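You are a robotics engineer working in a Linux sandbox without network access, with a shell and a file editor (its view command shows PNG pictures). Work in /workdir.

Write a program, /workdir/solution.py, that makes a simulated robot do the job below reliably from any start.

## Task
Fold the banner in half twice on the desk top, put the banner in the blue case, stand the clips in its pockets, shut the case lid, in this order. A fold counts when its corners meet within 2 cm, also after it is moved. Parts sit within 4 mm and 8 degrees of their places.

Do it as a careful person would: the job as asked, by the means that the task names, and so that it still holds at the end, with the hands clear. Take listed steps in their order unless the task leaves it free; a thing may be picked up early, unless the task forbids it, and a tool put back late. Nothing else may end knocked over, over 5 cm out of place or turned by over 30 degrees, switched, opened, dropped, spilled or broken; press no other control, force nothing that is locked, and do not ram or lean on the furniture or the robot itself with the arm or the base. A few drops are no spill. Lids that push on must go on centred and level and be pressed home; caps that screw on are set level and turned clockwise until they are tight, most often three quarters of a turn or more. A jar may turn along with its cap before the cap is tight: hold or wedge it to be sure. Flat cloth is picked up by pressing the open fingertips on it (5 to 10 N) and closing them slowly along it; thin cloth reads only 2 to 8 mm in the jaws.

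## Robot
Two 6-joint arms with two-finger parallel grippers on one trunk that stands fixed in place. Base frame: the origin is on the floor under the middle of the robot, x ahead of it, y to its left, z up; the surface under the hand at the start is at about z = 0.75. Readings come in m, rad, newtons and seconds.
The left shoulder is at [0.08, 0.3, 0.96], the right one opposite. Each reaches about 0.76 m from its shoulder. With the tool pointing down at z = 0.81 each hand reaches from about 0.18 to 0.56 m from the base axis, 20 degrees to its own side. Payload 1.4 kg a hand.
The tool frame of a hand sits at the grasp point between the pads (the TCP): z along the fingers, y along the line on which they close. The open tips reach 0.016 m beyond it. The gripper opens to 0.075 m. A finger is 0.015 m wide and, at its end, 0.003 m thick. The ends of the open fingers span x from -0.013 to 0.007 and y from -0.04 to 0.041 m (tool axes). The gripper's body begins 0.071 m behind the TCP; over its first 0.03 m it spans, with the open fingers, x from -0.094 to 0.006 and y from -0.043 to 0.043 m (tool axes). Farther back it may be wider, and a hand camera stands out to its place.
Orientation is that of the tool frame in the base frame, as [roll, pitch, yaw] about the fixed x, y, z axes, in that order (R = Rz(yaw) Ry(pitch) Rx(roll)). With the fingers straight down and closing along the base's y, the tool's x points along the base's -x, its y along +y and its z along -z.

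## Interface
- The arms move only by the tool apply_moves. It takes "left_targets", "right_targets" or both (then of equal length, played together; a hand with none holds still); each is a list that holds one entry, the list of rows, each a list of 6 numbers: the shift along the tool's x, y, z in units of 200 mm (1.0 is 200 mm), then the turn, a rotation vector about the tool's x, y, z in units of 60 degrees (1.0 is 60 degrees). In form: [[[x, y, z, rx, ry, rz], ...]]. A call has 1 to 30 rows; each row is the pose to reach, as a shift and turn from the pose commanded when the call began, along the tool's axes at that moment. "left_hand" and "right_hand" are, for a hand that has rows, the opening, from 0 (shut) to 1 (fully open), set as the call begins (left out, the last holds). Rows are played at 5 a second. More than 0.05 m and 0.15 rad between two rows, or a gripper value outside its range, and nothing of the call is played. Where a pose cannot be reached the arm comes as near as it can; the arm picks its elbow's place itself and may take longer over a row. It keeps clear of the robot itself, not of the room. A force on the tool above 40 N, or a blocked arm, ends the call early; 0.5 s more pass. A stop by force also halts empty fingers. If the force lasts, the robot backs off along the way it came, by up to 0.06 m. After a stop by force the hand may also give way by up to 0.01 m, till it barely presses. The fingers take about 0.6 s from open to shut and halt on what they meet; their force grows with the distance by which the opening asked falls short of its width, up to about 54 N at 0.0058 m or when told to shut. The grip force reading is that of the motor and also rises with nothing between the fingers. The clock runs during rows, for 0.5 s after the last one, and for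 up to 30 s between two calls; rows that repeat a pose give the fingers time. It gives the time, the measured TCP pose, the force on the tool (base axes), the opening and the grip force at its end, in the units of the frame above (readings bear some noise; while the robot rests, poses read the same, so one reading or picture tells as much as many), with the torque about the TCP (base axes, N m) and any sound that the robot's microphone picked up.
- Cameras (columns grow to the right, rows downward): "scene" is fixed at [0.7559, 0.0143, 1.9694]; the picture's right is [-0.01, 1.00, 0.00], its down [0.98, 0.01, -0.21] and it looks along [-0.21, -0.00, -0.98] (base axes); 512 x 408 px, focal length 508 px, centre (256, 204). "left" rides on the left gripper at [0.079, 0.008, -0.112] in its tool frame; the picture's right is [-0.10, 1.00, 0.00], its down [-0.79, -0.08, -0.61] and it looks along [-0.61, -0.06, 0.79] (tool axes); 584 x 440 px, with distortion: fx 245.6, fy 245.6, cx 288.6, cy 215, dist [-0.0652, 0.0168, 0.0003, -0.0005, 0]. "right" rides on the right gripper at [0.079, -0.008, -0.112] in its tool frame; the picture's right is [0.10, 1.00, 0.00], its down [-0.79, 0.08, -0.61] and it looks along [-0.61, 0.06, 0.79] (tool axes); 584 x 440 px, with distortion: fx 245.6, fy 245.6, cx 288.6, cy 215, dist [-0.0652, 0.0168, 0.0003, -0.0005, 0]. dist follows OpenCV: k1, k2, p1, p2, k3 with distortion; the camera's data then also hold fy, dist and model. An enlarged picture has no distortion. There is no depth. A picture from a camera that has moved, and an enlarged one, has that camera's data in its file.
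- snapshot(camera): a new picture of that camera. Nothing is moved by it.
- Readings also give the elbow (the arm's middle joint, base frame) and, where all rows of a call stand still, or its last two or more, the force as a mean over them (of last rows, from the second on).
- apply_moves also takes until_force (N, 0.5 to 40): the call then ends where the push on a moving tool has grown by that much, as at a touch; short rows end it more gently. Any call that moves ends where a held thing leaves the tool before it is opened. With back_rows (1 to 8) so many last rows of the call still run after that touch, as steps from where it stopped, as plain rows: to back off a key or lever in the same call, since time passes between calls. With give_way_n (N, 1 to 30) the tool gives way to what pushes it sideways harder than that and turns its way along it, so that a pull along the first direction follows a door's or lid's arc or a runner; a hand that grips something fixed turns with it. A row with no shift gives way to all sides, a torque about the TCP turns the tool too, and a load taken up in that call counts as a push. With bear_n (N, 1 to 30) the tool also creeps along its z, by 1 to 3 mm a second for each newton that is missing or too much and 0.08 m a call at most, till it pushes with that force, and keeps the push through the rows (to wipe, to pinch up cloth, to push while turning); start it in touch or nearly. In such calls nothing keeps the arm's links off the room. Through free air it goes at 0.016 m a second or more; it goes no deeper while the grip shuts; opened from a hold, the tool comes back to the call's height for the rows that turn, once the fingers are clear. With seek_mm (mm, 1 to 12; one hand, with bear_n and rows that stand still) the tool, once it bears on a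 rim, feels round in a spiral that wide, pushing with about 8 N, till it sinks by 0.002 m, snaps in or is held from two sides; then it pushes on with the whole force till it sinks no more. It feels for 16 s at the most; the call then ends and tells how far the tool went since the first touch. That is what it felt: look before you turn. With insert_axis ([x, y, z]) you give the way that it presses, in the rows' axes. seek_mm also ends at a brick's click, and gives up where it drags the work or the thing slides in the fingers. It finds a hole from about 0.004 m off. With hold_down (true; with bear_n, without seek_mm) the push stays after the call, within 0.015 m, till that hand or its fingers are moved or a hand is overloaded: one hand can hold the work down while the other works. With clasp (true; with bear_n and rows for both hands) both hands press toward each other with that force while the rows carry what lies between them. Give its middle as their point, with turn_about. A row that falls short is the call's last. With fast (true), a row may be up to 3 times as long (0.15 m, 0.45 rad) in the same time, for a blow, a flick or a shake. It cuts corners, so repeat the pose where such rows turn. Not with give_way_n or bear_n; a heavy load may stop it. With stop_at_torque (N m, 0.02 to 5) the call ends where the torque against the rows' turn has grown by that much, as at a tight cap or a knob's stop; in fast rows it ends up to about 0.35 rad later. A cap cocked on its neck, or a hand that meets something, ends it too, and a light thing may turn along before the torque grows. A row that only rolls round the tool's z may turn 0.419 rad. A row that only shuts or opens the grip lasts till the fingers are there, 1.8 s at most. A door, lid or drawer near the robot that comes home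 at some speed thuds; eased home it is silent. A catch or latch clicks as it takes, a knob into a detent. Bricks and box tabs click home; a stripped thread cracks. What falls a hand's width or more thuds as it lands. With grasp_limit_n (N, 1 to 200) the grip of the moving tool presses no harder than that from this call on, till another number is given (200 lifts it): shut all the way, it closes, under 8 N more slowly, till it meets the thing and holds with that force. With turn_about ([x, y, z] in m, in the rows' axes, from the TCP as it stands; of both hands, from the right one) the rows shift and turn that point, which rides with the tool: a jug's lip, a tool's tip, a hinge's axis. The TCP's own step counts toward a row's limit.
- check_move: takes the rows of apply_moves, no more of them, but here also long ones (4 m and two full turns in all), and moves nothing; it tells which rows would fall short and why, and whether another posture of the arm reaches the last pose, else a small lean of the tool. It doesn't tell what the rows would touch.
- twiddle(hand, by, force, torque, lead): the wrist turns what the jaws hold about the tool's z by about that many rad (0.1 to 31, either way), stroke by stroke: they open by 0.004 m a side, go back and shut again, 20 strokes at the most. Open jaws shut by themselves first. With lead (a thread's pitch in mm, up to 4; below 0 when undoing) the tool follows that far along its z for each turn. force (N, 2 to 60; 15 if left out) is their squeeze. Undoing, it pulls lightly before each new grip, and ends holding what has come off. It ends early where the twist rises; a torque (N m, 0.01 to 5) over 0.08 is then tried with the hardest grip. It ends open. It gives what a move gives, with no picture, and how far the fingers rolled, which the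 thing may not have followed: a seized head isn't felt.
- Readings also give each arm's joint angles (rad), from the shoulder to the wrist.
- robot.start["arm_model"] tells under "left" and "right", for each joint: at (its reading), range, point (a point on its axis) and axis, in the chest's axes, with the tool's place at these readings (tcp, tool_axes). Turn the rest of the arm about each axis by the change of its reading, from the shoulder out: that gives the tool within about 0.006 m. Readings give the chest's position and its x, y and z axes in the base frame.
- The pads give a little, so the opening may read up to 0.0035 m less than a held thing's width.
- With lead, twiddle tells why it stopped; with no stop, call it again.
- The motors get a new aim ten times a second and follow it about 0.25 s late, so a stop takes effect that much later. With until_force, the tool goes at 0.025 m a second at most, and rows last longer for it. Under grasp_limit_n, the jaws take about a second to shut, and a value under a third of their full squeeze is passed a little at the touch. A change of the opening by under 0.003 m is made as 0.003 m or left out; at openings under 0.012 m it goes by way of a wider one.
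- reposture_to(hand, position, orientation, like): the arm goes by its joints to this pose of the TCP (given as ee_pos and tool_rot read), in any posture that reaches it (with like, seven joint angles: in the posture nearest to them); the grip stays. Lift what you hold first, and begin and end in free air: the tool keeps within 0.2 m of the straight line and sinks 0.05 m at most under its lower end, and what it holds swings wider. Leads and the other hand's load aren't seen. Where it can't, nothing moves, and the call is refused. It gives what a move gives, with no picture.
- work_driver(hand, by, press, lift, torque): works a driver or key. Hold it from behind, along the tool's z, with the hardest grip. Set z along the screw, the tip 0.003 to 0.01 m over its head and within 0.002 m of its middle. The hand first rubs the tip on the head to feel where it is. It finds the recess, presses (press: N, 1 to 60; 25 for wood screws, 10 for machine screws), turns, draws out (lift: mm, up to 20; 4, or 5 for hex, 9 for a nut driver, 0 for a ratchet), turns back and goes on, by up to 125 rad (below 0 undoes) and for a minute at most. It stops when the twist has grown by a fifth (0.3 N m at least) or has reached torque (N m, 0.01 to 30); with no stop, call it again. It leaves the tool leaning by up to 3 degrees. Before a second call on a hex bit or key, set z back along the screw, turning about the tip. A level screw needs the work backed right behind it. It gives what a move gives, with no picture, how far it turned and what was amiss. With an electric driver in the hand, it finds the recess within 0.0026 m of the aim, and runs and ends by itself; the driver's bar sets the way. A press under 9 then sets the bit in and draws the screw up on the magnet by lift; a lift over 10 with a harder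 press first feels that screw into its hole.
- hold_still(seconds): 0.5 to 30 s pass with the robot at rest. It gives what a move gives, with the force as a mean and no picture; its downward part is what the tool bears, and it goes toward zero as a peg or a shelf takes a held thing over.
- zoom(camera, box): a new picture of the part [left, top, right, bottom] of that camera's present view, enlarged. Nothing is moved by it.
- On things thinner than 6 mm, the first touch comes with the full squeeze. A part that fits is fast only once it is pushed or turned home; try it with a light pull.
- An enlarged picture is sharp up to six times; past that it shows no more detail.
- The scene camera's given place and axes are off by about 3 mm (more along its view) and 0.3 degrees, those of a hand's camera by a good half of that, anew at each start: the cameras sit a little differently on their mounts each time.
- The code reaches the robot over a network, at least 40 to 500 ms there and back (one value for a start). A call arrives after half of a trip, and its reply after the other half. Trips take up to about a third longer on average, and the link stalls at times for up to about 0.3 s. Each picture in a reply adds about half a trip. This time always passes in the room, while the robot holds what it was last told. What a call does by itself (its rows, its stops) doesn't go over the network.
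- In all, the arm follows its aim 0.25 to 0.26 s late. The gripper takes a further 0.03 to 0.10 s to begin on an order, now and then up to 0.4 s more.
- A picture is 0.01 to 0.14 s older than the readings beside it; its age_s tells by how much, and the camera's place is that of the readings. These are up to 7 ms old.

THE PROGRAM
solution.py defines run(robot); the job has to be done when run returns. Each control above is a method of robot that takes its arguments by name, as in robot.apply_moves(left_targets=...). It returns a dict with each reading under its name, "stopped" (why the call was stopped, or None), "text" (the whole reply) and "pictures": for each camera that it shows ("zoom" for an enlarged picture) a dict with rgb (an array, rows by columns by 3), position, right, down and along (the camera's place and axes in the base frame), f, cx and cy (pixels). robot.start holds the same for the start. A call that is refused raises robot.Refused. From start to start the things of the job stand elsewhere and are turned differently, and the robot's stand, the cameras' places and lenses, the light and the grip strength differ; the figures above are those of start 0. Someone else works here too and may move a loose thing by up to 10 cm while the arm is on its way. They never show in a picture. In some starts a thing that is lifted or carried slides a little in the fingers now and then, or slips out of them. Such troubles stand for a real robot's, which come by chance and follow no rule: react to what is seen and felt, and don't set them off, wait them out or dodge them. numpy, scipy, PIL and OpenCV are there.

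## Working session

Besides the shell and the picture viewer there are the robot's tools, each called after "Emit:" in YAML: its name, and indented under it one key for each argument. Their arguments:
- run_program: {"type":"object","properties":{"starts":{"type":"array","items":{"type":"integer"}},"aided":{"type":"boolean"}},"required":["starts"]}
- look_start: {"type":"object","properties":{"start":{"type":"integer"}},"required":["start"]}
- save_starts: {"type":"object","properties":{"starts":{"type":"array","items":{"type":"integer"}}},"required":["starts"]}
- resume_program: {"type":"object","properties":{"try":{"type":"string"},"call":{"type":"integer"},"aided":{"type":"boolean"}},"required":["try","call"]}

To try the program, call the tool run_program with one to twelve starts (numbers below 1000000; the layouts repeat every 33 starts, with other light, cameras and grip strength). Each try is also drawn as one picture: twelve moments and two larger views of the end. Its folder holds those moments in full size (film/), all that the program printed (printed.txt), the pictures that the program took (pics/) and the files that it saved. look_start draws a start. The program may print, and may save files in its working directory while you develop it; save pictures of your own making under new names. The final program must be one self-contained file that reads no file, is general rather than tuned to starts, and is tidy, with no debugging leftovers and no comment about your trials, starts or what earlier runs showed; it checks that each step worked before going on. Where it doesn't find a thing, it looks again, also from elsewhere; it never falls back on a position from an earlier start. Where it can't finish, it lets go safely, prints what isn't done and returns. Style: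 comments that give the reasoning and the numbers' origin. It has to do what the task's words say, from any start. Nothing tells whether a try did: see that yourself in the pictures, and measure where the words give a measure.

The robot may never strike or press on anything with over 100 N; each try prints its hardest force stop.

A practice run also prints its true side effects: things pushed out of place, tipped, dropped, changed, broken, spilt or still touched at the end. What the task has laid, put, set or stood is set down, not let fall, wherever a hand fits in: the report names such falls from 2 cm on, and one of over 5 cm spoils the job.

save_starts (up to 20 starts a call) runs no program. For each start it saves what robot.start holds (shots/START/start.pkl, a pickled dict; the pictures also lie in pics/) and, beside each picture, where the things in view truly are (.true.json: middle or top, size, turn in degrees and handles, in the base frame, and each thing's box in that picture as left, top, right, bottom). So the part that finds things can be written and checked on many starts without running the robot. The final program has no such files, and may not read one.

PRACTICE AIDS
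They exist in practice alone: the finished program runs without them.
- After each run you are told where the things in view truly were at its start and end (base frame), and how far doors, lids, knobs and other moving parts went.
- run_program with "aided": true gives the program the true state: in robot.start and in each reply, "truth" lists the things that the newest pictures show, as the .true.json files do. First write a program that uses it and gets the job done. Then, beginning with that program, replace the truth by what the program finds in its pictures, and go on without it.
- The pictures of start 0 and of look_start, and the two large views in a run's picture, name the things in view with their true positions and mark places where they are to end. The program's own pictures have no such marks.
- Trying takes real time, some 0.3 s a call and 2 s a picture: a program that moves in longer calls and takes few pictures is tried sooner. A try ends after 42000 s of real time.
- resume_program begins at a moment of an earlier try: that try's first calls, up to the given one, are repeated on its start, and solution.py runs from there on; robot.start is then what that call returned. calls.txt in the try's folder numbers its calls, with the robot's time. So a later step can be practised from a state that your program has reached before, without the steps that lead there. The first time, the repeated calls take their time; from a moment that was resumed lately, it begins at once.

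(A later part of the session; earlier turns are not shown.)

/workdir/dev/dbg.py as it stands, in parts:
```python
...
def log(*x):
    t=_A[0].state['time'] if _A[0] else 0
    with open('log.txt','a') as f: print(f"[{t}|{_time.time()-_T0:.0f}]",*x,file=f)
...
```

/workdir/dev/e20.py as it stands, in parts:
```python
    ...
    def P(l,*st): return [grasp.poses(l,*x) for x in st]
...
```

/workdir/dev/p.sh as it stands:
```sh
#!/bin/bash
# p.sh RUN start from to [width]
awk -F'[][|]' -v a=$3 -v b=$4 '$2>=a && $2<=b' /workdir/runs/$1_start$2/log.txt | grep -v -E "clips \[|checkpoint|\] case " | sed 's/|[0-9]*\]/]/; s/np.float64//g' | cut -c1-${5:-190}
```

View /workdir/v/a.png

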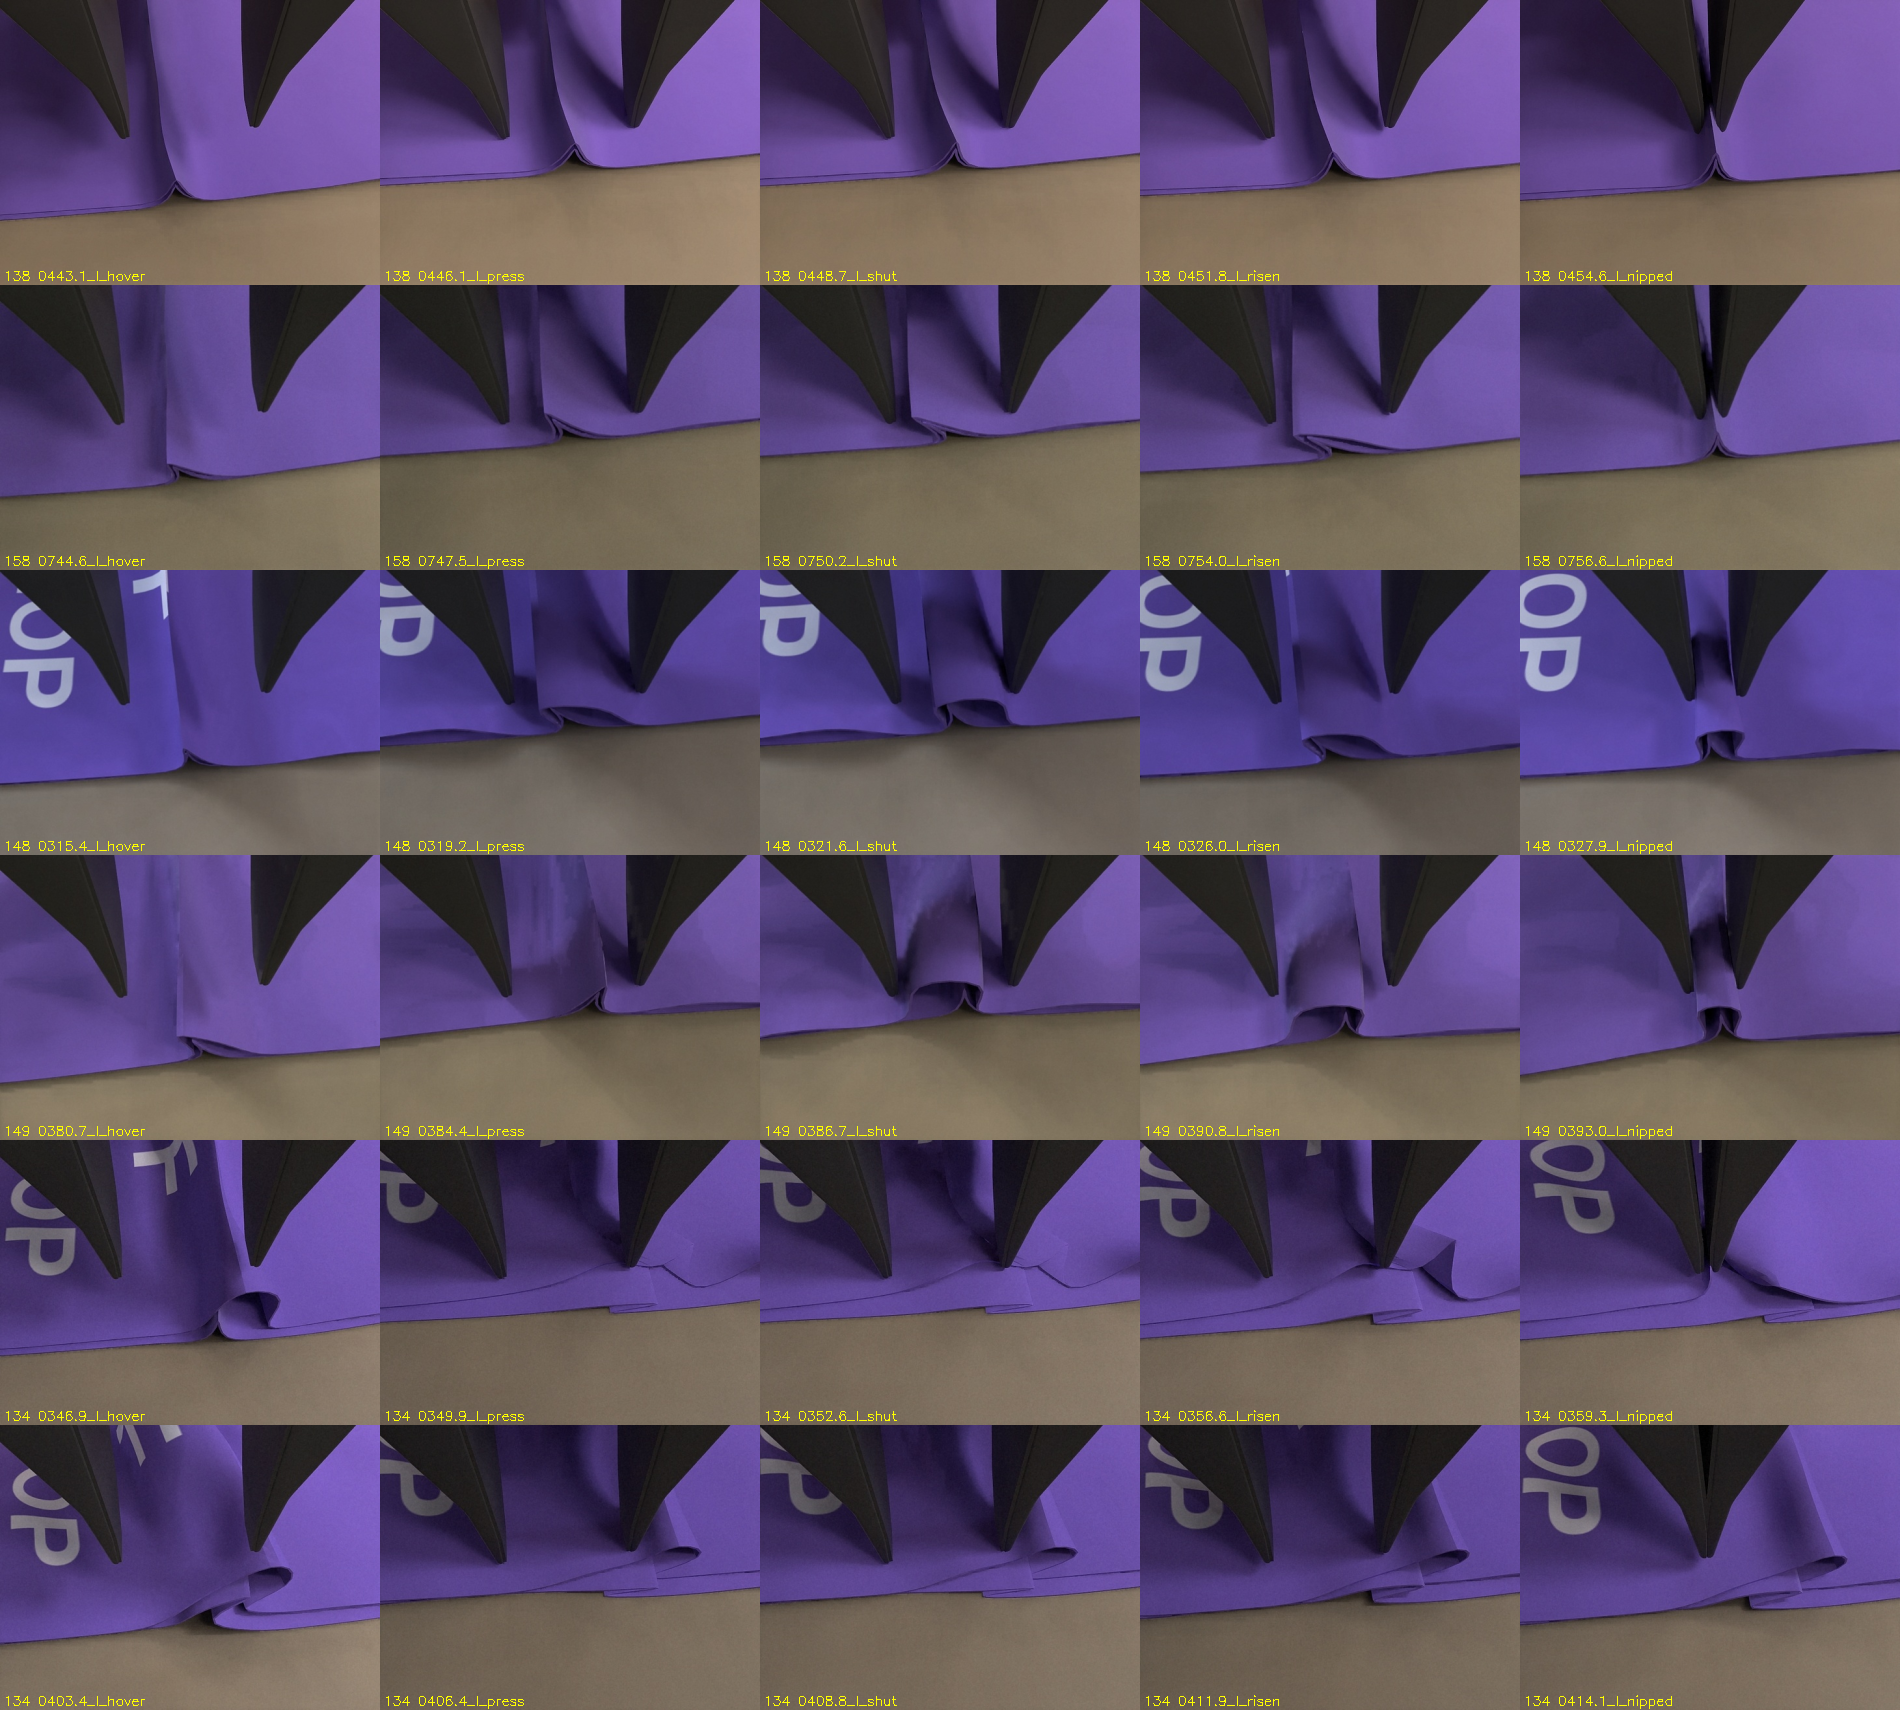

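```bash
cd /workdir; diff src_v16/60_fold.py src_v17/60_fold.py; cat > dev/f2.py <<'E'
import sys,glob,re
for R in sys.argv[1:]:
  for d in sorted(glob.glob(f'/workdir/runs/{R}_start*')):
    s=d.split('start')[-1]; out=[]; on=False; n=0
    for l in open(d+'/log.txt'):
        t=l[1:].split('.')[0]
        if 'FLATTENED' in l: out[-1]=out[-1].replace('\n  F1','\n  fl') if out else ''; continue
        m=re.search(r'FOLD1 true (\d+) (\w+)',l)
        if m: out.append(f'\n  F1 {t} {m[1]}{m[2][0]}'); on=True; continue
        if 'UNFOLD' in l or 'ROUND' in l: on=False
        if not on: continue
        m=re.search(r'pleat l \[(\d+),.*tilt (\S+) \[(\d+),(\d+)\].*gap (\S+)',l)
        if m: out.append(f'P({m[3]},{m[4]}{",t"+m[2] if float(m[2]) else ""})={float(m[5])*1000:.1f}')
        m=re.search(r'keel rid(\d).*seen (\S+)',l)
        if m: out.append(m[2])
        m=re.search(r'\]    risen (-?\d+)',l)
        if m: out.append('h'+m[1])
        m=re.search(r'\]    shut \S+ (\S+)',l)
        if m: out.append(f'G={float(m[1])*1000:.1f}')
        m=re.search(r'(FOLD2.*?) \[\[',l) or re.search(r'(FOLD3 true \d+)',l)
        if m: out.append(m[1])
    print(R,s,' '.join(out))
E
python3 dev/f2.py 051 053 054 | grep -v "^  F1 [0-9]* [0-9]*[TF] *$" | grep -v "^  fl [0-9]* [0-9]*[TF] *$"
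```

```text
11c11,13
< RIDGE_OPENING = 0.04  # allows for the errors of camera and arm
---
> STEEP = 0.025  # with less gathered at the open side, the hump there is so broad that the fingers would stand on its flanks
> # The openings allow for the errors of camera and arm; the right fingers also have to clear the ridge's wider foot.
> RIDGE_OPENINGS = {"left": 0.04, "right": 0.052}
122c124
<         pinch = next((p for p in self.pinch_choices("left", tip, opening - gathered, MIDDLE) if abs(p.yaw) < 1), None)
---
>         pinch = next((p for p in self.pinch_choices("left", tip, max(opening - gathered, 0.038), MIDDLE) if abs(p.yaw) < 1), None)
130c132
<                   for right in self.ways_astride("right", ridge, RIDGE_INSETS["right"], RIDGE_OPENING, LEANS, LEANS[:5])]
---
>                   for right in self.ways_astride("right", ridge, RIDGE_INSETS["right"], RIDGE_OPENINGS["right"], LEANS, LEANS[:5])]
132c134
<                  for left in self.ways_astride("left", ridge, depth - RIDGE_INSETS["left"], RIDGE_OPENING, (-0.3, -0.15, 0, 0.15), LEANS)]
---
>                  for left in self.ways_astride("left", ridge, depth - RIDGE_INSETS["left"], RIDGE_OPENINGS["left"], (-0.3, -0.15, 0, 0.15), LEANS)]
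151,152c153,154
<         A pleat at the crease draws the halves in, which leaves a hump of both layers at the open side, half as large.
<         A second pleat there makes that steep. Pushed together without fingers beside it, it would get a flat top.
---
>         A pleat at the crease draws the halves in, which leaves a hump of both layers at the open side; it is taken twice if
>         that is too low. A pleat there then makes the hump steep. Pushed together without fingers beside it, it would get a flat top.
154,155c156,160
<         for edge in (CREASE, OPEN_SIDE):
<             pleat = self.cross_pleat(*strip.midline(), edge, (widths - strip.widths())[edge])
---
>         for edge in (CREASE, CREASE, OPEN_SIDE):
>             gathered = widths - strip.widths()
>             if edge == CREASE and gathered[OPEN_SIDE] > STEEP:
>                 continue
>             pleat = self.cross_pleat(*strip.midline(), edge, gathered[edge])
170c175
<         return strip if gathered[OPEN_SIDE] > 0.025 and gathered.max() < 0.054 else None
---
>         return strip if gathered[OPEN_SIDE] > STEEP and gathered.max() < 0.05 else None
176c181
<         presses = self.best_pair([tips], FULL_GAP, PLEAT)
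---
>         presses = strip.widths().min() < LONG - 0.014 and self.best_pair([tips], FULL_GAP, PLEAT)
182c187
<         return strip if strip.apart(LONG, SHORT / 2) < PACKET_APART and strip.widths().min() > LONG - 0.025 else None
---
>         return strip if strip.is_neat(LONG, SHORT / 2, PACKET_APART) and strip.widths().min() > LONG - 0.025 else None
187a193,194
>             if hand == "left":
>                 self.make_way()
284a292,293
>             # A grip on both layers read 2.4 mm or more.
>             taken = grips and self.take_ridge(grips[0]) and self.arms.gap("right") > 0.0023
286c295
<             if grips and self.take_ridge(grips[0]) and any(map(self.take_ridge, (grips[1], grips[1].leaning(0.2)))):
---
>             if taken and any(map(self.take_ridge, (grips[1], grips[1].leaning(0.2)))):
051 66 
  F1 570 4T P(60,36)=1.8 [39,10] P(58,24)=2.2 [40,36] h14 G=2.5 h9 G=0.0 h5 G=0.0 h10 G=0.0 h6 G=0.0 
  fl 700 3T P(60,36)=2.2 [37,18] P(50,16)=3.2 [42,32] h14 G=3.0 h9 G=2.4
051 68 
  F1 336 8T P(60,36)=2.0 [37,14] P(54,20)=2.0 [46,24] 
  fl 397 10T P(58,34)=2.2 [40,13] P(55,21)=3.1 [48,31] h13 G=3.4 h9 G=2.2 FOLD2 148 12 h9 G=2.5 FOLD3 true 10
051 70 
  F1 416 11T P(60,36,t0.1)=2.2 [33,21] P(47,13)=3.6 [40,36] h10 G=3.0 h5 G=2.0 FOLD2 148 12 h6 G=2.2 FOLD3 true 10
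051 73 
051 76 
  F1 582 15T P(60,36)=2.3 [32,16] P(52,18)=3.0 [42,34] h11 G=12.5 
  fl 682 15T P(60,36)=2.6 [36,16] P(52,18)=12.9 
  fl 745 18F P(60,36)=2.0 [58,22] P(46,12)=12.5
051 79 
  F1 479 8T P(60,36)=2.2 [28,18] P(50,16)=3.3 [35,41] h13 G=1.5 h8 G=2.4 FOLD2 150 17 h9 G=2.6 FOLD3 true 10
051 81 
  F1 440 18T P(60,36)=2.0 [42,21] P(47,13)=2.2 [52,37] h10 G=2.0 h9 G=2.0 FOLD2 178 107
051 82 
  F1 271 6T P(60,36,t0.3)=2.3 [30,23] P(45,11)=3.6 [31,36] h8 G=3.1 h9 G=0.0 h5 G=1.8 FOLD2 153 12 h4 G=2.6 FOLD3 true 12
051 86 
  F1 461 11T P(60,36)=2.2 [33,11] P(57,23)=2.0 [38,22] 
  fl 526 25F P(60,36)=2.2 [39,15] P(53,19)=12.7 
  fl 585 30F P(60,36)=2.3 [39,13] P(55,21)=12.5 
051 88 
  F1 376 7T P(60,36)=2.1 [34,18] P(50,16)=3.8 [40,37] h13 G=3.2 h8 G=1.7 FOLD2 150 10 h9 G=3.0 FOLD3 true 13
051 90 
051 93 
  F1 422 6T P(60,36)=2.0 [36,20] P(48,14)=2.7 [39,37] h13 G=2.7 h10 G=2.0 FOLD2 149 11 h9 G=2.7 FOLD3 true 5
053 101 
  F1 258 8T P(60,36)=1.8 [40,21] P(47,13)=12.2 
  fl 309 6T P(60,36)=2.5 [30,34] P(38,4)=12.6 
  fl 361 7T P(60,36)=2.2 [36,3] P(65,31)=12.2 
053 102 
  F1 417 9T P(60,36)=2.2 [22,20] P(48,14)=2.6 [29,51] h13 G=2.2
053 103 
  F1 677 6T P(60,36,t0.1)=2.5 [23,23] P(45,11)=3.4 [26,42] h10 G=2.8 h6 G=2.2 FOLD2 150 tail 10 11 h6 G=2.8 FOLD3 true 8
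053 105 
  F1 288 14T P(60,36)=2.4 [30,26] P(42,8)=3.2 [34,38] h15 G=2.7 h9 G=1.9 FOLD2 153 tail 10 19 
  F1 922 6T P(60,36)=2.2 [28,36] P(38,4)=0.0 P(38,4)=0.0 
  fl 985 6T P(60,36)=2.2 [28,33] P(38,4)=0.0 P(38,4)=0.0 
  fl 1047 6T P(60,36)=2.4 [27,32] P(38,4)=0.0 P(38,4)=1.9 
053 108 
  F1 276 8T P(60,36)=2.1 [25,35] P(38,4)=3.4 [28,36] h13 G=2.9 h7 G=2.7 FOLD2 152 tail 12 14 
  F1 721 6T P(60,36)=2.3 [30,33] P(38,4)=3.4 [34,38] h13 G=3.2 h7 G=2.5 FOLD2 148 tail 11 9 h9 G=2.3 FOLD3 true 6
053 111 
  F1 387 5T P(60,36)=2.3 [31,34] P(38,4)=3.4 [34,38] h12 G=3.2 h7 G=2.3 FOLD2 149 tail 7 10 
  F1 891 74T P(60,36)=2.1 [41,24] P(44,10)=2.1 
  fl 950 75T P(56,32)=2.1 [38,36] P(38,4)=3.6 [39,42] h12 G=2.7 h8 G=1.9 FOLD2 151 tail 12 13 h8 G=2.9 FOLD3 true 13
053 112 
  F1 1251 4T P(60,36)=2.4 [29,17] P(51,17)=2.0
053 115 
  F1 380 12T P(60,36,t0.5)=0.0 P(60,36,t0.5)=0.0 
  fl 428 11T P(60,36,t0.5)=0.0 P(60,36,t0.5)=0.0 
  fl 476 7T P(60,36,t0.6)=0.0 P(60,36,t0.6)=0.0 
  F1 992 9T P(60,36,t0.5)=0.0 P(60,36,t0.5)=0.0 
  fl 1041 9T P(60,36,t0.5)=0.0 P(60,36,t0.5)=0.0 
  fl 1095 9T P(60,36,t0.5)=0.0 P(60,36,t0.5)=0.0 
053 119 
  F1 358 13T P(60,36)=2.1 [23,32] P(38,4)=2.9 [27,41] h15 G=2.9 h8 G=2.1 FOLD2 149 tail 10 15 
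  F1 916 13T P(60,36)=2.1 [31,21] P(47,13)=1.8 
  fl 969 20F P(60,36)=2.1 [41,26] P(42,8)=12.0 
  fl 1015 22F P(60,36)=2.1 [24,23] P(45,11)=13.0 
053 121 
  F1 587 9T P(60,36)=2.1 [31,35] P(38,4)=3.4 [34,37] h13 G=3.2 h9 G=2.1 FOLD2 148 tail -1 8 h9 G=2.7 FOLD3 true 8
053 123 
053 99 
  F1 300 11T P(60,36)=2.0 [27,31] P(38,4)=3.6 [28,38] h13 G=3.3 h9 G=2.3 FOLD2 149 tail 12 12 
  F1 886 6T P(60,36)=2.3 [33,34] P(38,4)=3.6 [34,42] h12 G=11.6 
  fl 976 13F P(60,36)=2.3 [22,26] P(42,8)=3.3 [22,35] h13 G=12.2 
  fl 1068 18F P(60,36,t0.1)=2.6 [51,31] P(38,4)=11.6 
054 134 
  F1 302 8T P(60,36)=1.6 [34,21] P(38,4)=2.4 [49,41] P(38,4)=1.6 
  fl 379 11T P(60,36)=2.4 [67,48] P(38,4)=0.0 P(38,4)=0.0 
  fl 439 3T P(56,32,t0.1)=2.4 [51,40] P(38,4)=0.0 P(38,4)=0.4 
  F1 908 16T P(60,36)=2.4 [35,27] P(41,7)=2.4 
  fl 962 15T P(60,36)=2.4 [37,34] P(38,4)=3.6 [37,36] h14 G=10.8 
  fl 1047 11F P(60,36)=2.4 [56,9] P(38,4)=2.4 [45,19] P(49,15)=12.0 
054 135 
  F1 370 6T P(60,36)=2.6 [38,36] P(38,4)=3.5 [40,40] h10 G=11.9 
  fl 462 11T P(60,36)=2.3 [66,6] P(38,4)=2.0 [59,7] P(61,27)=12.2 
  fl 551 18F P(56,32)=2.3 [35,35] P(38,4)=0.6 P(38,4)=1.7 
  F1 768 8T P(60,36)=2.3 [34,46] P(38,4)=3.5 [38,49] h11 G=2.6 h10 G=2.3 
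054 138 
  F1 417 5T P(60,36)=2.3 [36,32] P(38,4)=3.6 [39,33] h14 G=2.6 h8 G=3.0 FOLD2 149 tail 6 10 h10 G=2.6 FOLD3 true 10
054 139 
054 142 
  F1 337 6T P(60,36)=2.1 [29,21] P(38,7)=2.1 [27,33] P(38,4)=3.3 [30,36] h11 G=12.6 
  fl 436 10F P(60,36)=1.8 [31,24] P(38,5)=2.4 [48,45] P(38,4)=3.0 [61,77] 
  F1 918 4T P(60,36)=2.1 [36,23] P(38,4)=2.1 [36,30] P(38,4)=2.1 
  fl 990 2T P(60,36)=2.4 [38,32] P(38,4)=12.9 
  fl 1043 2T P(59,35)=2.1 [37,30] P(38,4)=12.6 
054 145 
  F1 419 10T P(60,36)=2.1 [24,22] P(38,12)=2.1 [29,30] P(38,4)=3.3 [29,35] h12 G=2.1 
  fl 530 10T P(60,36)=2.4 [25,29] P(39,5)=3.6 [27,35] h23 G=0.0 h19 G=1.2 
  fl 631 5T P(60,36)=2.1 [21,31] P(38,4)=3.6 [24,34] h14 G=1.8 
054 147 
054 148 
  F1 282 8T P(60,36,t0.3)=2.6 [30,39] P(38,4)=12.2 
  fl 346 9T P(60,36,t0.5)=2.6 [31,43] P(38,4,t0.1)=12.5 
  fl 408 11T P(60,36,t0.6)=2.6 [26,42] P(38,4,t0.1)=12.5 
  F1 780 8T P(60,36,t0.3)=0.0 P(60,36,t0.3)=0.0 
  fl 823 5T P(60,36,t0.5)=1.7 [33,32] P(38,4)=3.6 [29,38] h7 G=2.3 
  fl 915 4T P(60,36,t0.6)=2.6 [27,50] P(38,4,t0.3)=3.6 [32,89] 
054 149 
  F1 350 6T P(60,36,t0.3)=2.7 [23,34] P(38,4)=11.9 
  fl 410 4T P(60,36,t0.5)=1.9 [33,39] P(38,4,t0.1)=3.5 [25,40] h9 G=2.2 
  fl 493 2T P(60,36,t0.6)=2.7 [21,50] P(38,4,t0.3)=3.0 [20,63] 
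  F1 687 5T P(60,36,t0.3)=2.7 [21,39] P(38,4)=3.0 [22,42] h9 G=2.7 h8 G=1.9 FOLD2 153 tail -11 39
054 156 
054 157 
  F1 474 5T P(60,36)=2.3 [30,29] P(39,5)=2.9 [34,34] h10 G=2.9 h9 G=2.0 
  F1 1195 8T P(60,36)=2.0 [29,32] P(38,4)=2.9 [32,40] h10 G=2.9 h9 G=2.3
054 158 
  F1 720 6T P(60,36)=2.2 [36,29] P(39,5)=3.4 [41,35] h10 G=2.7 h10 G=2.1 FOLD2 149 tail 9 14 h6 G=2.7 FOLD3 true 5
```

```bash
cd /workdir; dev/p.sh 054 157 525 620 260; echo; dev/p.sh 054 157 1255 1310 260; echo; dev/p.sh 054 135 830 900 260
```

```text
[529.2]    hover r [0,-1,0]
[539.3]    risen 10 [-1,0,0]
[547.1]    shut [0,0,1] 0.0029
[547.1]   keel right [[1,186,6],[-1,188,1],[5,-191,1],[2,-188,1]] [0.04, 0.0029]
[551.8]    hover l [-2,-1,-1]
[561.8]    risen 9 [0,-1,1]
[567.0]    shut [0,1,-2] 0.002
[567.0]   keel left [[3,185,6],[1,186,1],[5,-191,1],[2,-188,1]] [0.002, 0.0029]
[567.0] plan [377,162] [(0.0, 0.75), (0.75, 0.0)] ('[404,254]', -1.5) 1.1
[584.9]    still [[-12,-61,-198],[-1,-59,-206],[0,-61,-206],[1,-62,-202]] span 109
[601.1]    down [[-179,-64,-13],[-181,-65,-20],[-178,-67,-20],[-175,-69,-20]] span 113
[611.6] TEXT 362 right hand out of reach, approached as far as the arm can: row 1 (row 1: the arm can't take that pose from this posture; short by 0.0 m and 0.052 rad)
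[619.7] sheet [344,140] -0.01 w 199 d [148,148,147,147,146] ext [149,209] corners [('1', 94), ('1', 96)] A 0.031
[619.7] UNFOLD False
[619.7] sheet [344,140] -0.01 w 199 d [148,148,148,147,146] ext [148,209] corners [('1', 95), ('2', 96)] A 0.031
[619.7] ROUND diagonal True back

[1262.5]    risen 10 [0,0,0]
[1270.4]    shut [0,0,1] 0.0029
[1270.4]   keel right [[-1,186,5],[-4,186,1],[5,-190,1],[-2,-185,2]] [0.0403, 0.0029]
[1275.2]    hover l [0,-1,0]
[1285.2]    risen 9 [0,1,-1]
[1289.4]    shut [1,-1,1] 0.0023
[1289.4]   keel left [[9,186,5],[4,184,1],[5,-190,1],[-2,-185,2]] [0.0023, 0.0029]
[1289.4] plan [379,162] [(0.0, 0.75), (0.75, 0.0)] ('[404,254]', -1.5) 1.1
[1289.4] TIME UP

[832.4]    risen 11 [0,0,-1]
[838.7]    shut [0,-1,0] 0.0026
[838.7]   keel right [[-33,149,3],[-7,178,1],[4,-187,1],[-5,-175,1]] [0.0406, 0.0026]
[844.2]    hover l [1,2,0]
[853.3]    risen 10 [2,0,1]
[858.1]    shut [-2,0,0] 0.0023
[858.1]   keel left [[-29,150,3],[-4,178,1],[4,-188,1],[-5,-176,1]] [0.0023, 0.0026]
[858.1] plan [389,138] [(0.0, 0.75), (0.75, 0.0)] ('[433,262]', -1.5) 1.3
[874.2]    still [[-2,-71,-192],[3,-47,-210],[3,-53,-211],[5,-73,-189]] span 113
[888.3] TEXT 580 left hand out of reach, approached as far as the arm can: row 4 (row 4: the arm would meet the other arm; short by 0.022 m and 0.052 rad)
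[889.8] TEXT 581 left hand out of reach, approached as far as the arm can: row 1 (row 1: the arm would meet the other arm; short by 0.023 m and 0.052 rad)
[891.9] STOP row 15 (left hand): the arm was blocked ([0.1592, 0.4734, 1.0095], [-1.7, -3.2, -2.8], [-0.98, -0.06, 0.0, 1.78, 1.48, 1.64, -0.07], 15, [1.59, 2.0, -1.01, 0.02, 0.04, -0.78])
[896.4] STOP row 1 (left hand): the arm was blocked ([0.1663, 0.4809, 0.9968], [-0.9, -1.8, -2.1], [-0.99, 0.05, 0.0, 1.74, 1.48, 1.61, -0.09], 1, [-0.1, -0.0, 0.03, 0.04, 0.03, 0.01])
```

```bash
cd /workdir; cat src/48_crew.py; dev/p.sh 054 156 860 915 260; echo; dev/p.sh 054 147 100 210 220
```

```text
# ---------------------------------------------------------------------------------------------
# Getting about
# ---------------------------------------------------------------------------------------------

TRAVEL_HEIGHT = 0.14  # of the TCP, clear of the case's walls, the clips and the crumpled banner
LID_ROOM = 0.035  # kept from the open lid: the arm's model and the lid's place are each good to about a centimetre


def raised(pose, by):
    return pose[0] + UP * by, pose[1]


class Crew:
    """Arms and eyes together: what every step of the job builds on."""

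    def __init__(self, arms, eyes):
        self.arms, self.eyes = arms, eyes

    @property
    def case(self):
        return self.eyes.case

    @property
    def edge(self):
        """The desk's near edge, which the case stands a little way behind."""
        return self.eyes.first_case.place[0] - 0.175

    def route(self, hand, goal, height, pace):
        """Rows to a goal: up, round and down, swung aside and drawn back toward the robot as far as the open lid requires."""
        start, root = self.arms.aim[hand], np.append(ARM_ROOT[hand], 0)

        def room(pose):
            return self.case.clearance(hand, pose, walls=False)

        def lifted(pose, least):
            return within_reach(hand, (np.append(pose[0][:2], max(pose[0][2], DESK_Z + least)), pose[1]), ELBOW_BENT)

        def corners_over(pose, swing, back):
            """Where the hand is free of what lies on the desk, where it is aloft, and where it has drawn back."""
            point, axes = lifted(pose, height)
            if swing and room((point, axes)) < 2 * LID_ROOM:
                aside = yawed(np.copysign(swing, outward(hand, point) - outward(hand, self.case.on_lid(LID_LENGTH / 2))))
                pose, point, axes = lifted(pose, 0.06), root + aside @ (point - root), aside @ axes
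            out = (point - root) * [1, 1, 0]
            drawn = upright(hand, point - unit(out) * np.clip(norm(out) - 0.28, 0, back), yaw_of(axes)) if back else (point, axes)
            return pose, (point, axes), drawn

        def leg(a, b, speed, round_root):
            # The arm trails its rows and so cuts corners, which matters most beside the lid and on the way up and down.
            speed = min(speed, pace, 0.12 if min(room(a), room(b)) < LID_ROOM else speed)
            count = int(np.ceil(stride(a, b) / (ROW_TIME * speed) - 0.01))
            shares = np.arange(1, count + 1) / max(count, 1)
            return [within_reach(hand, swung(hand, a, b, share) if round_root else blend(a, b, share)) for share in shares]

        best, least = None, np.inf
        for swing, back in product((0, 0.1, 0.2), (0, 0.06, 0.12, 0.2, 0.3)):
            corners = [start, *corners_over(start, swing, back), *corners_over(goal, swing, back)[::-1], goal]
            legs = zip(corners, corners[1:], (0.22, 0.22, 0.3, 0.42, 0.3, 0.18, 0.18), np.arange(7) == 3)
            rows = [row for part in legs for row in leg(*part)] + [within_reach(hand, goal)]
            lacks = np.maximum([LID_ROOM - room(pose) for pose in rows], 0)
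            if not lacks.any():
                return rows
            # One row more weighs as much as a row that lacks 4 mm.
            cost = lacks @ lacks + 0.004**2 * len(rows)
            if cost < least:
                best, least = rows, cost
        log('TIGHT ROUTE', hand, mm([room(pose) for pose in [start] + best]))
        return best

    def travel(self, goals, gaps=None, height=TRAVEL_HEIGHT, wait=0, pace=0.5):
        rows = {hand: self.route(hand, goal, height, pace) for hand, goal in goals.items()}
        return self.arms.play(self.in_turn(rows) if len(rows) == 2 else rows, gaps, wait)

    def in_turn(self, rows):
        """Both hands' rows, with one hand setting off later if the arms would otherwise meet on the way."""
        def room(rows):
            count = max(map(len, rows.values()))
            return min(between_arms({hand: poses[min(k, len(poses) - 1)] for hand, poses in rows.items()}) for k in range(count))

        orders = [{**rows, hand: [self.arms.aim[hand]] * delay + rows[hand]} for delay in (0, 3, 6, 12, 24) for hand in HANDS]
        return max(orders, key=lambda order: round(min(room(order), ARM_ROOM + 0.01), 2))

    def make_way(self):
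        """The left hand steps aside: once the robot reckons the arms too near each other, it refuses even to lift them."""
        point, axes = self.arms.aim["left"]
        self.arms.go("left", within_reach("left", (point + [0, 0.05, 0.01], axes)), speed=0.1)

    def park(self, hands=HANDS):
        """Draw the hands back; should that be stopped, they go one by one. A sticking joint may leave a hand a little off."""
        def is_away(hand, by):
            return stride(self.arms.aim[hand], PARKED[hand]) > by

        for group in [hands] + [[hand] for hand in 4 * tuple(hands)]:
            away = {hand: PARKED[hand] for hand in group if is_away(hand, 0.01 if group is hands else 0.04)}
            if away and FELL_SHORT in (self.travel(away) or "") and "left" in hands and is_away("left", 0.1):
                self.make_way()
        for hand in hands:
            if is_away(hand, 0.04):
                raise Trouble(f"the {hand} arm is blocked")
            self.arms.regain(hand)

    def other_views(self):
        """Pictures of the desk from the hands, for what the scene camera doesn't show. They start and end parked."""
        for hand, ys in (("left", (0.55, 0.25)), ("right", (-0.4, -0.1))):
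            for y in ys:
                self.arms.go(hand, looking_pose(hand, at([0.25, y], 0.28), at([0.48, y], 0)), speed=0.3, wait=1)
                camera = self.eyes.from_hand(hand)
                self.arms.go(hand, PARKED[hand], speed=0.3)
                yield camera

    def locate_case(self):
        """Find the case: where it was, else anywhere, else with the hands' cameras."""
        eyes = self.eyes
        if self.case and eyes.check_case(self.case):
            return
        if not (eyes.find_case(eyes.scene()) or any(map(eyes.find_case, self.other_views()))):
            raise Trouble("the open case is not to be seen")
[881.1] pleat l [449,538] yaw 82 tilt 0.0 [60,36]  press -0,1,2 shut -3,2,1 risen 0,0,-0 nipped 2,1,1 gap 0.0 
[881.1] pleat r [422,135] yaw 74 tilt 0.5 [60,36]  press -1,-11,5 shut -3,-18,6 risen 5,10,-8 nipped 5,9,-5 gap 0.0019 
[885.4] pleat l [449,538] yaw 82 tilt 0.0 [60,36]  risen 1,0,0 nipped 1,-0,-1 gap 0.0 
[886.5] CASE MOVED [96,-416] 215
[886.5] STOP row 17 (right hand): the arm was blocked ([0.4058, -0.6818, 0.9223], [3.6, -3.6, 4.8], [-0.83, 1.2, 0.0, 0.16, 1.51, 1.57, -0.02], 17, [2.84, 0.47, -2.12, 0.24, 0.07, 2.07])
[891.4] TEXT 550 right hand out of reach, approached as far as the arm can: row 1 (row 1: joint 4 at its end (1 is at the shoulder); short by 0.109 m and 0.087 rad)
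[892.3] TEXT 551 right hand out of reach, approached as far as the arm can: row 1 (row 1: joint 4 at its end (1 is at the shoulder); short by 0.004 m and 0.07 rad)
[898.6] TEXT 558 right hand out of reach, approached as far as the arm can: row 1 (row 1: joint 4 at its end (1 is at the shoulder); short by 0.005 m and 0.07 rad)
[900.5] TEXT 560 right hand out of reach, approached as far as the arm can: row 1 (row 1: joint 4 at its end (1 is at the shoulder); short by 0.004 m and 0.035 rad)
[901.5] TEXT 561 right hand out of reach, approached as far as the arm can: row 1 (row 1: joint 4 at its end (1 is at the shoulder); short by 0.005 m and 0.035 rad)
[902.5] TEXT 562 right hand out of reach, approached as far as the arm can: row 1 (row 1: joint 3, 4 at its end (1 is at the shoulder); short by 0.004 m and 0.07 rad)
[903.4] TEXT 563 right hand out of reach, approached as far as the arm can: row 1 (row 1: joint 3, 4 at its end (1 is at the shoulder); short by 0.005 m and 0.07 rad)
[904.4] TEXT 564 right hand out of reach, approached as far as the arm can: row 1 (row 1: joint 3, 4 at its end (1 is at the shoulder); short by 0.005 m and 0.052 rad)
[906.2] TEXT 566 right hand out of reach, approached as far as the arm can: row 1 (row 1: joint 3, 4 at its end (1 is at the shoulder); short by 0.004 m and 0.052 rad)
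[907.1] TEXT 567 right hand out of reach, approached as far as the arm can: row 1 (row 1: joint 3, 4 at its end (1 is at the shoulder); short by 0.005 m and 0.052 rad)
[908.0] TEXT 568 right hand out of reach, approached as far as the arm can: row 1 (row 1: joint 3, 4 at its end (1 is at the shoulder); short by 0.004 m and 0.07 rad)

[181.0] sheet [627,-259] 0.16 w 208 d [31,41,41,41,25] ext [56,208] corners [('0', 45), ('0', 37)] A 0.006
[181.0] ROUND diagonal False back
[181.0] CASE MOVED [10,11] 4
[181.0] TEXT 100 the right forearm leant on something, up to 10 N
[192.2] CASE MOVED [2,-2] 3
[192.2] TEXT 101 the right forearm leant on something, up to 7 N
[193.4] TEXT 102 the right forearm leant on something, up to 8 N
[195.0] TEXT 103 the right forearm leant on something, up to 6 N
[196.8] TEXT 104 the right forearm leant on something, up to 5 N
[200.2] pinch r [642,-360] ang 37 yaw -60 tilt 0.6 askew 79  press -3,-5,-1 shut -10,-6,-2 up -5,-6,21 gap 0.0
[201.6] CASE MOVED [3,5] 2
[203.9] TEXT 111 the right forearm leant on something, up to 7 N
[205.7] CASE MOVED [2,4] 1
[205.7] TEXT 112 the right forearm leant on something, up to 6 N
[207.1] TEXT 113 the right forearm leant on something, up to 5 N
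```

```bash
cd /workdir; head -c 2500 runs/054_start147/log.txt; cat src/30_bannerview.py | head -120; python3 - <<'E'
import cv2,glob,numpy as np
d='runs/054_start147/'
fs=sorted(glob.glob(d+'pics/*scene*.png'))[:1]+sorted(glob.glob(d+'view0[12].jpg'))
print(fs)
ims=[cv2.imread(f) for f in fs]
ims=[cv2.resize(i,(int(i.shape[1]*500/i.shape[0]),500)) for i in ims]
cv2.imwrite('v/a.png',np.hstack(ims))
E
```

```text
[2.1|7] case [594,-859] [ -1.1 105. ] 0.65
[2.1|8] cal scene [ 1.6  0.9 -0.2] [-0.02  0.07 -0.02] 0.74
[5.6|15] cal right [  6.1 -45.2  10.7] [ 9.44 -1.03  3.98] 0.11
[5.6|15] cal right [-34.3   8.5  35.6] [-7.1   0.72  4.92] 0.07
[5.6|15] cal right [ 10.7 -26.7  19.8] [3.89 0.87 5.08] 0.1
[5.6|15] cal right [-1.  22.1 16.6] [-8.21 -2.64  2.38] 0.07
[5.6|16] cal right [  9.6 -29.7  19.7] [4.66 0.56 4.84] 0.09
[5.6|16] cal right [ 19.1  47.1 -26.2] [ -9.71 -10.03  -2.31] 0.1
[5.6|16] cal right [ 3.4 29.  -1.2] [-17.2   -4.41  -5.4 ] 0.05
[9.3|26] cal right [-3.8 27.9 -4.7] [-17.09   6.72  -6.74] 0.03
[9.3|26] cal right [ 0.  -5.1  2.4] [ -1.51  -1.36 -11.19] 0.02
[9.3|26] cal right [ 0.2 -7.1  2.1] [ -0.46  -1.02 -10.53] 0.02
[9.3|26] cal right [-0.1 -6.6  3.1] [ -1.24   2.29 -13.  ] 0.03
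[9.3|26] cal right [  7.9 -28.7  -5.4] [11.92  4.19 -2.35] 0.02
[9.3|26] cal right [-4.5 -6.   3.9] [-0.23  2.36 -7.57] 0.04
[9.3|27] cal right [ 0.   0.8 -0.3] [-3.23 -0.19  0.59] 0.01
[13.7|38] cal right [-69.5  56.3  68. ] [ 3.11 -4.12  3.35] 0.27
[13.7|38] cal right [-75.   41.7  53. ] [ 3.01 -6.9   3.27] 0.26
[13.7|38] cal right [-72.1  43.8  53.2] [ 2.73 -6.53  3.09] 0.25
[13.7|38] cal right [ 34.2 -10.6  19.7] [ 5.07 -3.77 -3.65] 0.18
[13.7|39] cal right [-69.1  56.9  67.8] [ 2.91 -4.12  3.31] 0.27
[13.7|39] cal right [-75.   41.4  51.4] [ 2.56 -6.93  3.47] 0.26
[13.7|39] cal right [-75.   41.7  53. ] [ 3.13 -6.72  3.44] 0.27
[21.3|56] cal left [0. 0. 0.] [0. 0. 0.] 0.0
[21.3|56] cal left [0. 0. 0.] [3.17 1.3  0.23] 0.0
[21.3|56] cal left [0. 0. 0.] [-3.17 -1.3  -0.23] 0.0
[21.3|56] cal left [0. 0. 0.] [-1.09  2.26  2.35] 0.0
[21.3|56] cal left [0. 0. 0.] [ 1.09 -2.26 -2.35] 0.0
[21.3|56] cal left [0. 0. 0.] [ 0.74 -2.24  2.5 ] 0.0
[21.3|56] cal left [0. 0. 0.] [-0.74  2.24 -2.5 ] 0.0
[23.4|64] cal left [ -0.4   0.1 -27.5] [-3.58 -1.2  -1.22] 0.31
[23.4|64] cal left [ 0.  0. -0.] [2.55 0.62 2.22] 0.0
[23.4|65] cal left [ 0.2  0.2 -2.4] [-1.35 -1.22 -2.03] 0.29
[23.4|65] cal left [ -0.6  -0.1 -34. ] [-4.03 -1.49  3.28] 0.31
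[23.4|65] cal left [3.4 1.4 0.6] [ 0.77 -1.73  2.74] 0.13
[23.4|65] cal left [ -2.    2.4 -45.9] [-6.11 -1.41  1.86] 0.14
[23.4|65] cal left [  0.1   0.6 -21. ] [ 2.69 -1.17 -1.97] 0.07
[28.7|77] clips [('[679,-309]', 259, np.float64(0.34))]
[33.9|89] cal clips 1 [0. 0. 0.] [0. 0. 0.] 0.0
[37.5|98] clips [('[679,-308]', 259, np.float64(0.42))]
[41.9|107] cal clips 1 [0. 0. 0.] [0. 0. 0.] 0.0
[45.0|114] clips [('[679,-309]', 259, np.float64(0.34))]# ---------------------------------------------------------------------------------------------
# Seeing the banner
# ---------------------------------------------------------------------------------------------

LONG, SHORT = 0.42, 0.297  # the banner's sides, measured where it lay flat
PRINTED = 0.07  # the share of print in the banner's middle measures over 0.16 on its front and under 0.02 on its back


class Tip:
    """A pointed place of the banner's outline, with the two edges that leave it."""

    def __init__(self, place, edges, index=0):
        self.place, self.edges, self.index = place, edges, index
        self.inward = unit(edges[0] + edges[1])
        self.angle = float(np.arccos(np.clip(edges[0] @ edges[1], -1, 1)))
        self.lack = 0.0  # by how much the cloth falls short of it

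    @classmethod
    def square(cls, place, inward):
        return cls(place, [heading(bearing(inward) + side * np.pi / 4) for side in (-1, 1)])

    @classmethod
    def side(cls, place, inward):
        """A place on a straight edge."""
        tip = cls(place, [-across(inward), across(inward)])
        tip.inward = inward
        return tip


class BannerView:
    """The banner's outline on the desk and the tips of that outline, from one picture."""

    def __init__(self, camera, low, high, height=0.002):
        self.camera = camera
        self.chart = chart = Chart(low, high, height)
        self.tint = camera.sample(np.where(camera.hidden, 0, purpleness(camera.rgb)), chart.points)
        self.hidden = cv2.dilate(camera.sample(camera.hidden.astype(np.uint8), chart.points, 1), disc(4))
        self.hidden[[0, 1, -2, -1]] = self.hidden[:, [0, 1, -2, -1]] = 1
        ground = cv2.morphologyEx((self.tint > 0.3).astype(np.uint8), cv2.MORPH_OPEN, disc(1))
        # The print is too pale to tell from the floor by itself, but it is never far from the ground colour.
        mask = ground | (cv2.morphologyEx(ground, cv2.MORPH_CLOSE, disc(11)) & (self.tint > 0.06))
        labels, count = ndimage.label(ndimage.binary_fill_holes(cv2.morphologyEx(mask, cv2.MORPH_CLOSE, disc(2))))
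        sizes = np.bincount(labels.ravel(), minlength=2)[1:]
        self.mask = labels == 1 + sizes.argmax()
        self.area = sizes.max() * chart.cell**2
        self.found = self.area > 4e-4
        self.tips, self.line = [], np.zeros((0, 2))
        if self.found:
            self.middle = chart.points[self.mask][:, :2].mean(0)
            self.line = self._even(chart.outline(self.mask))
            self.seen = chart.read(self.hidden, self.line) == 0
            self.tips = self._find_tips()

    @staticmethod
    def _even(line):
        """The outline smoothed and with one point for each millimetre."""
        line = ndimage.gaussian_filter1d(line, 1.5, axis=0, mode="wrap")
        line = np.vstack([line, line[:1]])
        run = np.append(0, np.cumsum(np.linalg.norm(np.diff(line, axis=0), axis=1)))
        steps = np.arange(0, run[-1], 0.001)
        return np.column_stack([np.interp(steps, run, line[:, k]) for k in (0, 1)])

    def _find_tips(self):
        line = self.line
        ahead, behind = np.roll(line, -18, 0) - line, np.roll(line, 18, 0) - line
        opening = (np.arctan2(behind[:, 1], behind[:, 0]) - np.arctan2(ahead[:, 1], ahead[:, 0])) % (2 * np.pi)
        sharpest = (opening == ndimage.minimum_filter1d(opening, 31, mode="wrap")) & (opening < np.radians(140))
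        return [self._tip_at(index) for index in np.flatnonzero(sharpest & self.seen)]

    def _tip_at(self, index):
        sides = [self.line[(index + sign * np.arange(5, 26)) % len(self.line)] for sign in (1, -1)]
        edges = [unit(side[10:].mean(0) - side[:10].mean(0)) for side in sides]
        tip = Tip(self.line[index], edges, index)
        if tip.angle > np.radians(150):
            tip.inward = across(unit(edges[0] - edges[1]))
        return tip

    def tip_toward(self, direction):
        """The place of the outline that sticks out farthest in a direction."""
        index = int(np.argmax(self.line @ direction))
        return min([tip for tip in self.tips if norm(tip.place - self.line[index]) < 0.012] or [self._tip_at(index)],
                   key=lambda tip: tip.angle)

    def straight(self, index, steps):
        """A point of the line that fits the outline these steps on from an index, and its direction."""
        part = self.line[(index + steps) % len(self.line)]
        way = np.linalg.svd(part - part.mean(0), full_matrices=False)[2][0]
        return part.mean(0), way * np.sign(way @ (part[-1] - part[0]))

    def corner_toward(self, direction):
        """The corner farthest in a direction, placed where its two edges would meet even if it is turned in."""
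        corner = self.tip_toward(direction)
        for _ in range(2):
            (first, onward), (second, back) = (self.straight(corner.index, sign * np.arange(28, 86)) for sign in (1, -1))
            if abs(onward @ back) < 0.9:
                place = first + onward * np.linalg.solve(np.column_stack([onward, -back]), second - first)[0]
                gaps = np.linalg.norm(self.line - place, axis=1)
                corner = Tip(place, [onward, back], int(gaps.argmin()))
                corner.lack = max(0.0, -cv2.pointPolygonTest(self.line.astype(np.float32), tuple(map(float, place)), True))
        return corner

    def along_edge(self, corner, sign, distance):
        """The place on the outline that far from a corner, counterclockwise if the sign is 1."""
        order = (corner.index + sign * np.arange(len(self.line))) % len(self.line)
        index = order[np.argmax(np.linalg.norm(self.line[order] - corner.place, axis=1) >= distance)]
        return Tip.side(self.line[index], across(self.straight(index, np.arange(-22, 41) * sign)[1] * sign))

    def printed(self, lane, aheads, lefts):
        """The share of the banner that shows print in this part of a lane."""
        local = lane.local(self.chart.points[..., :2] - lane.origin)
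        part = (cv2.erode(self.mask.astype(np.uint8), disc(4)) > 0) & (self.hidden == 0)
        for axis, (low, high) in enumerate((aheads, lefts)):
            part &= (low < local[..., axis]) & (local[..., axis] < high)
        return (self.tint[part] < 0.3).sum() / (part.sum() + 100)


class Lane:
    """A strip of the desk along which the banner is drawn out; its trailing edge comes to rest at the origin."""

    def __init__(self, origin, slant, cost=0.0):
['runs/054_start147/pics/000_scene.png', 'runs/054_start147/view01.jpg', 'runs/054_start147/view02.jpg']
```

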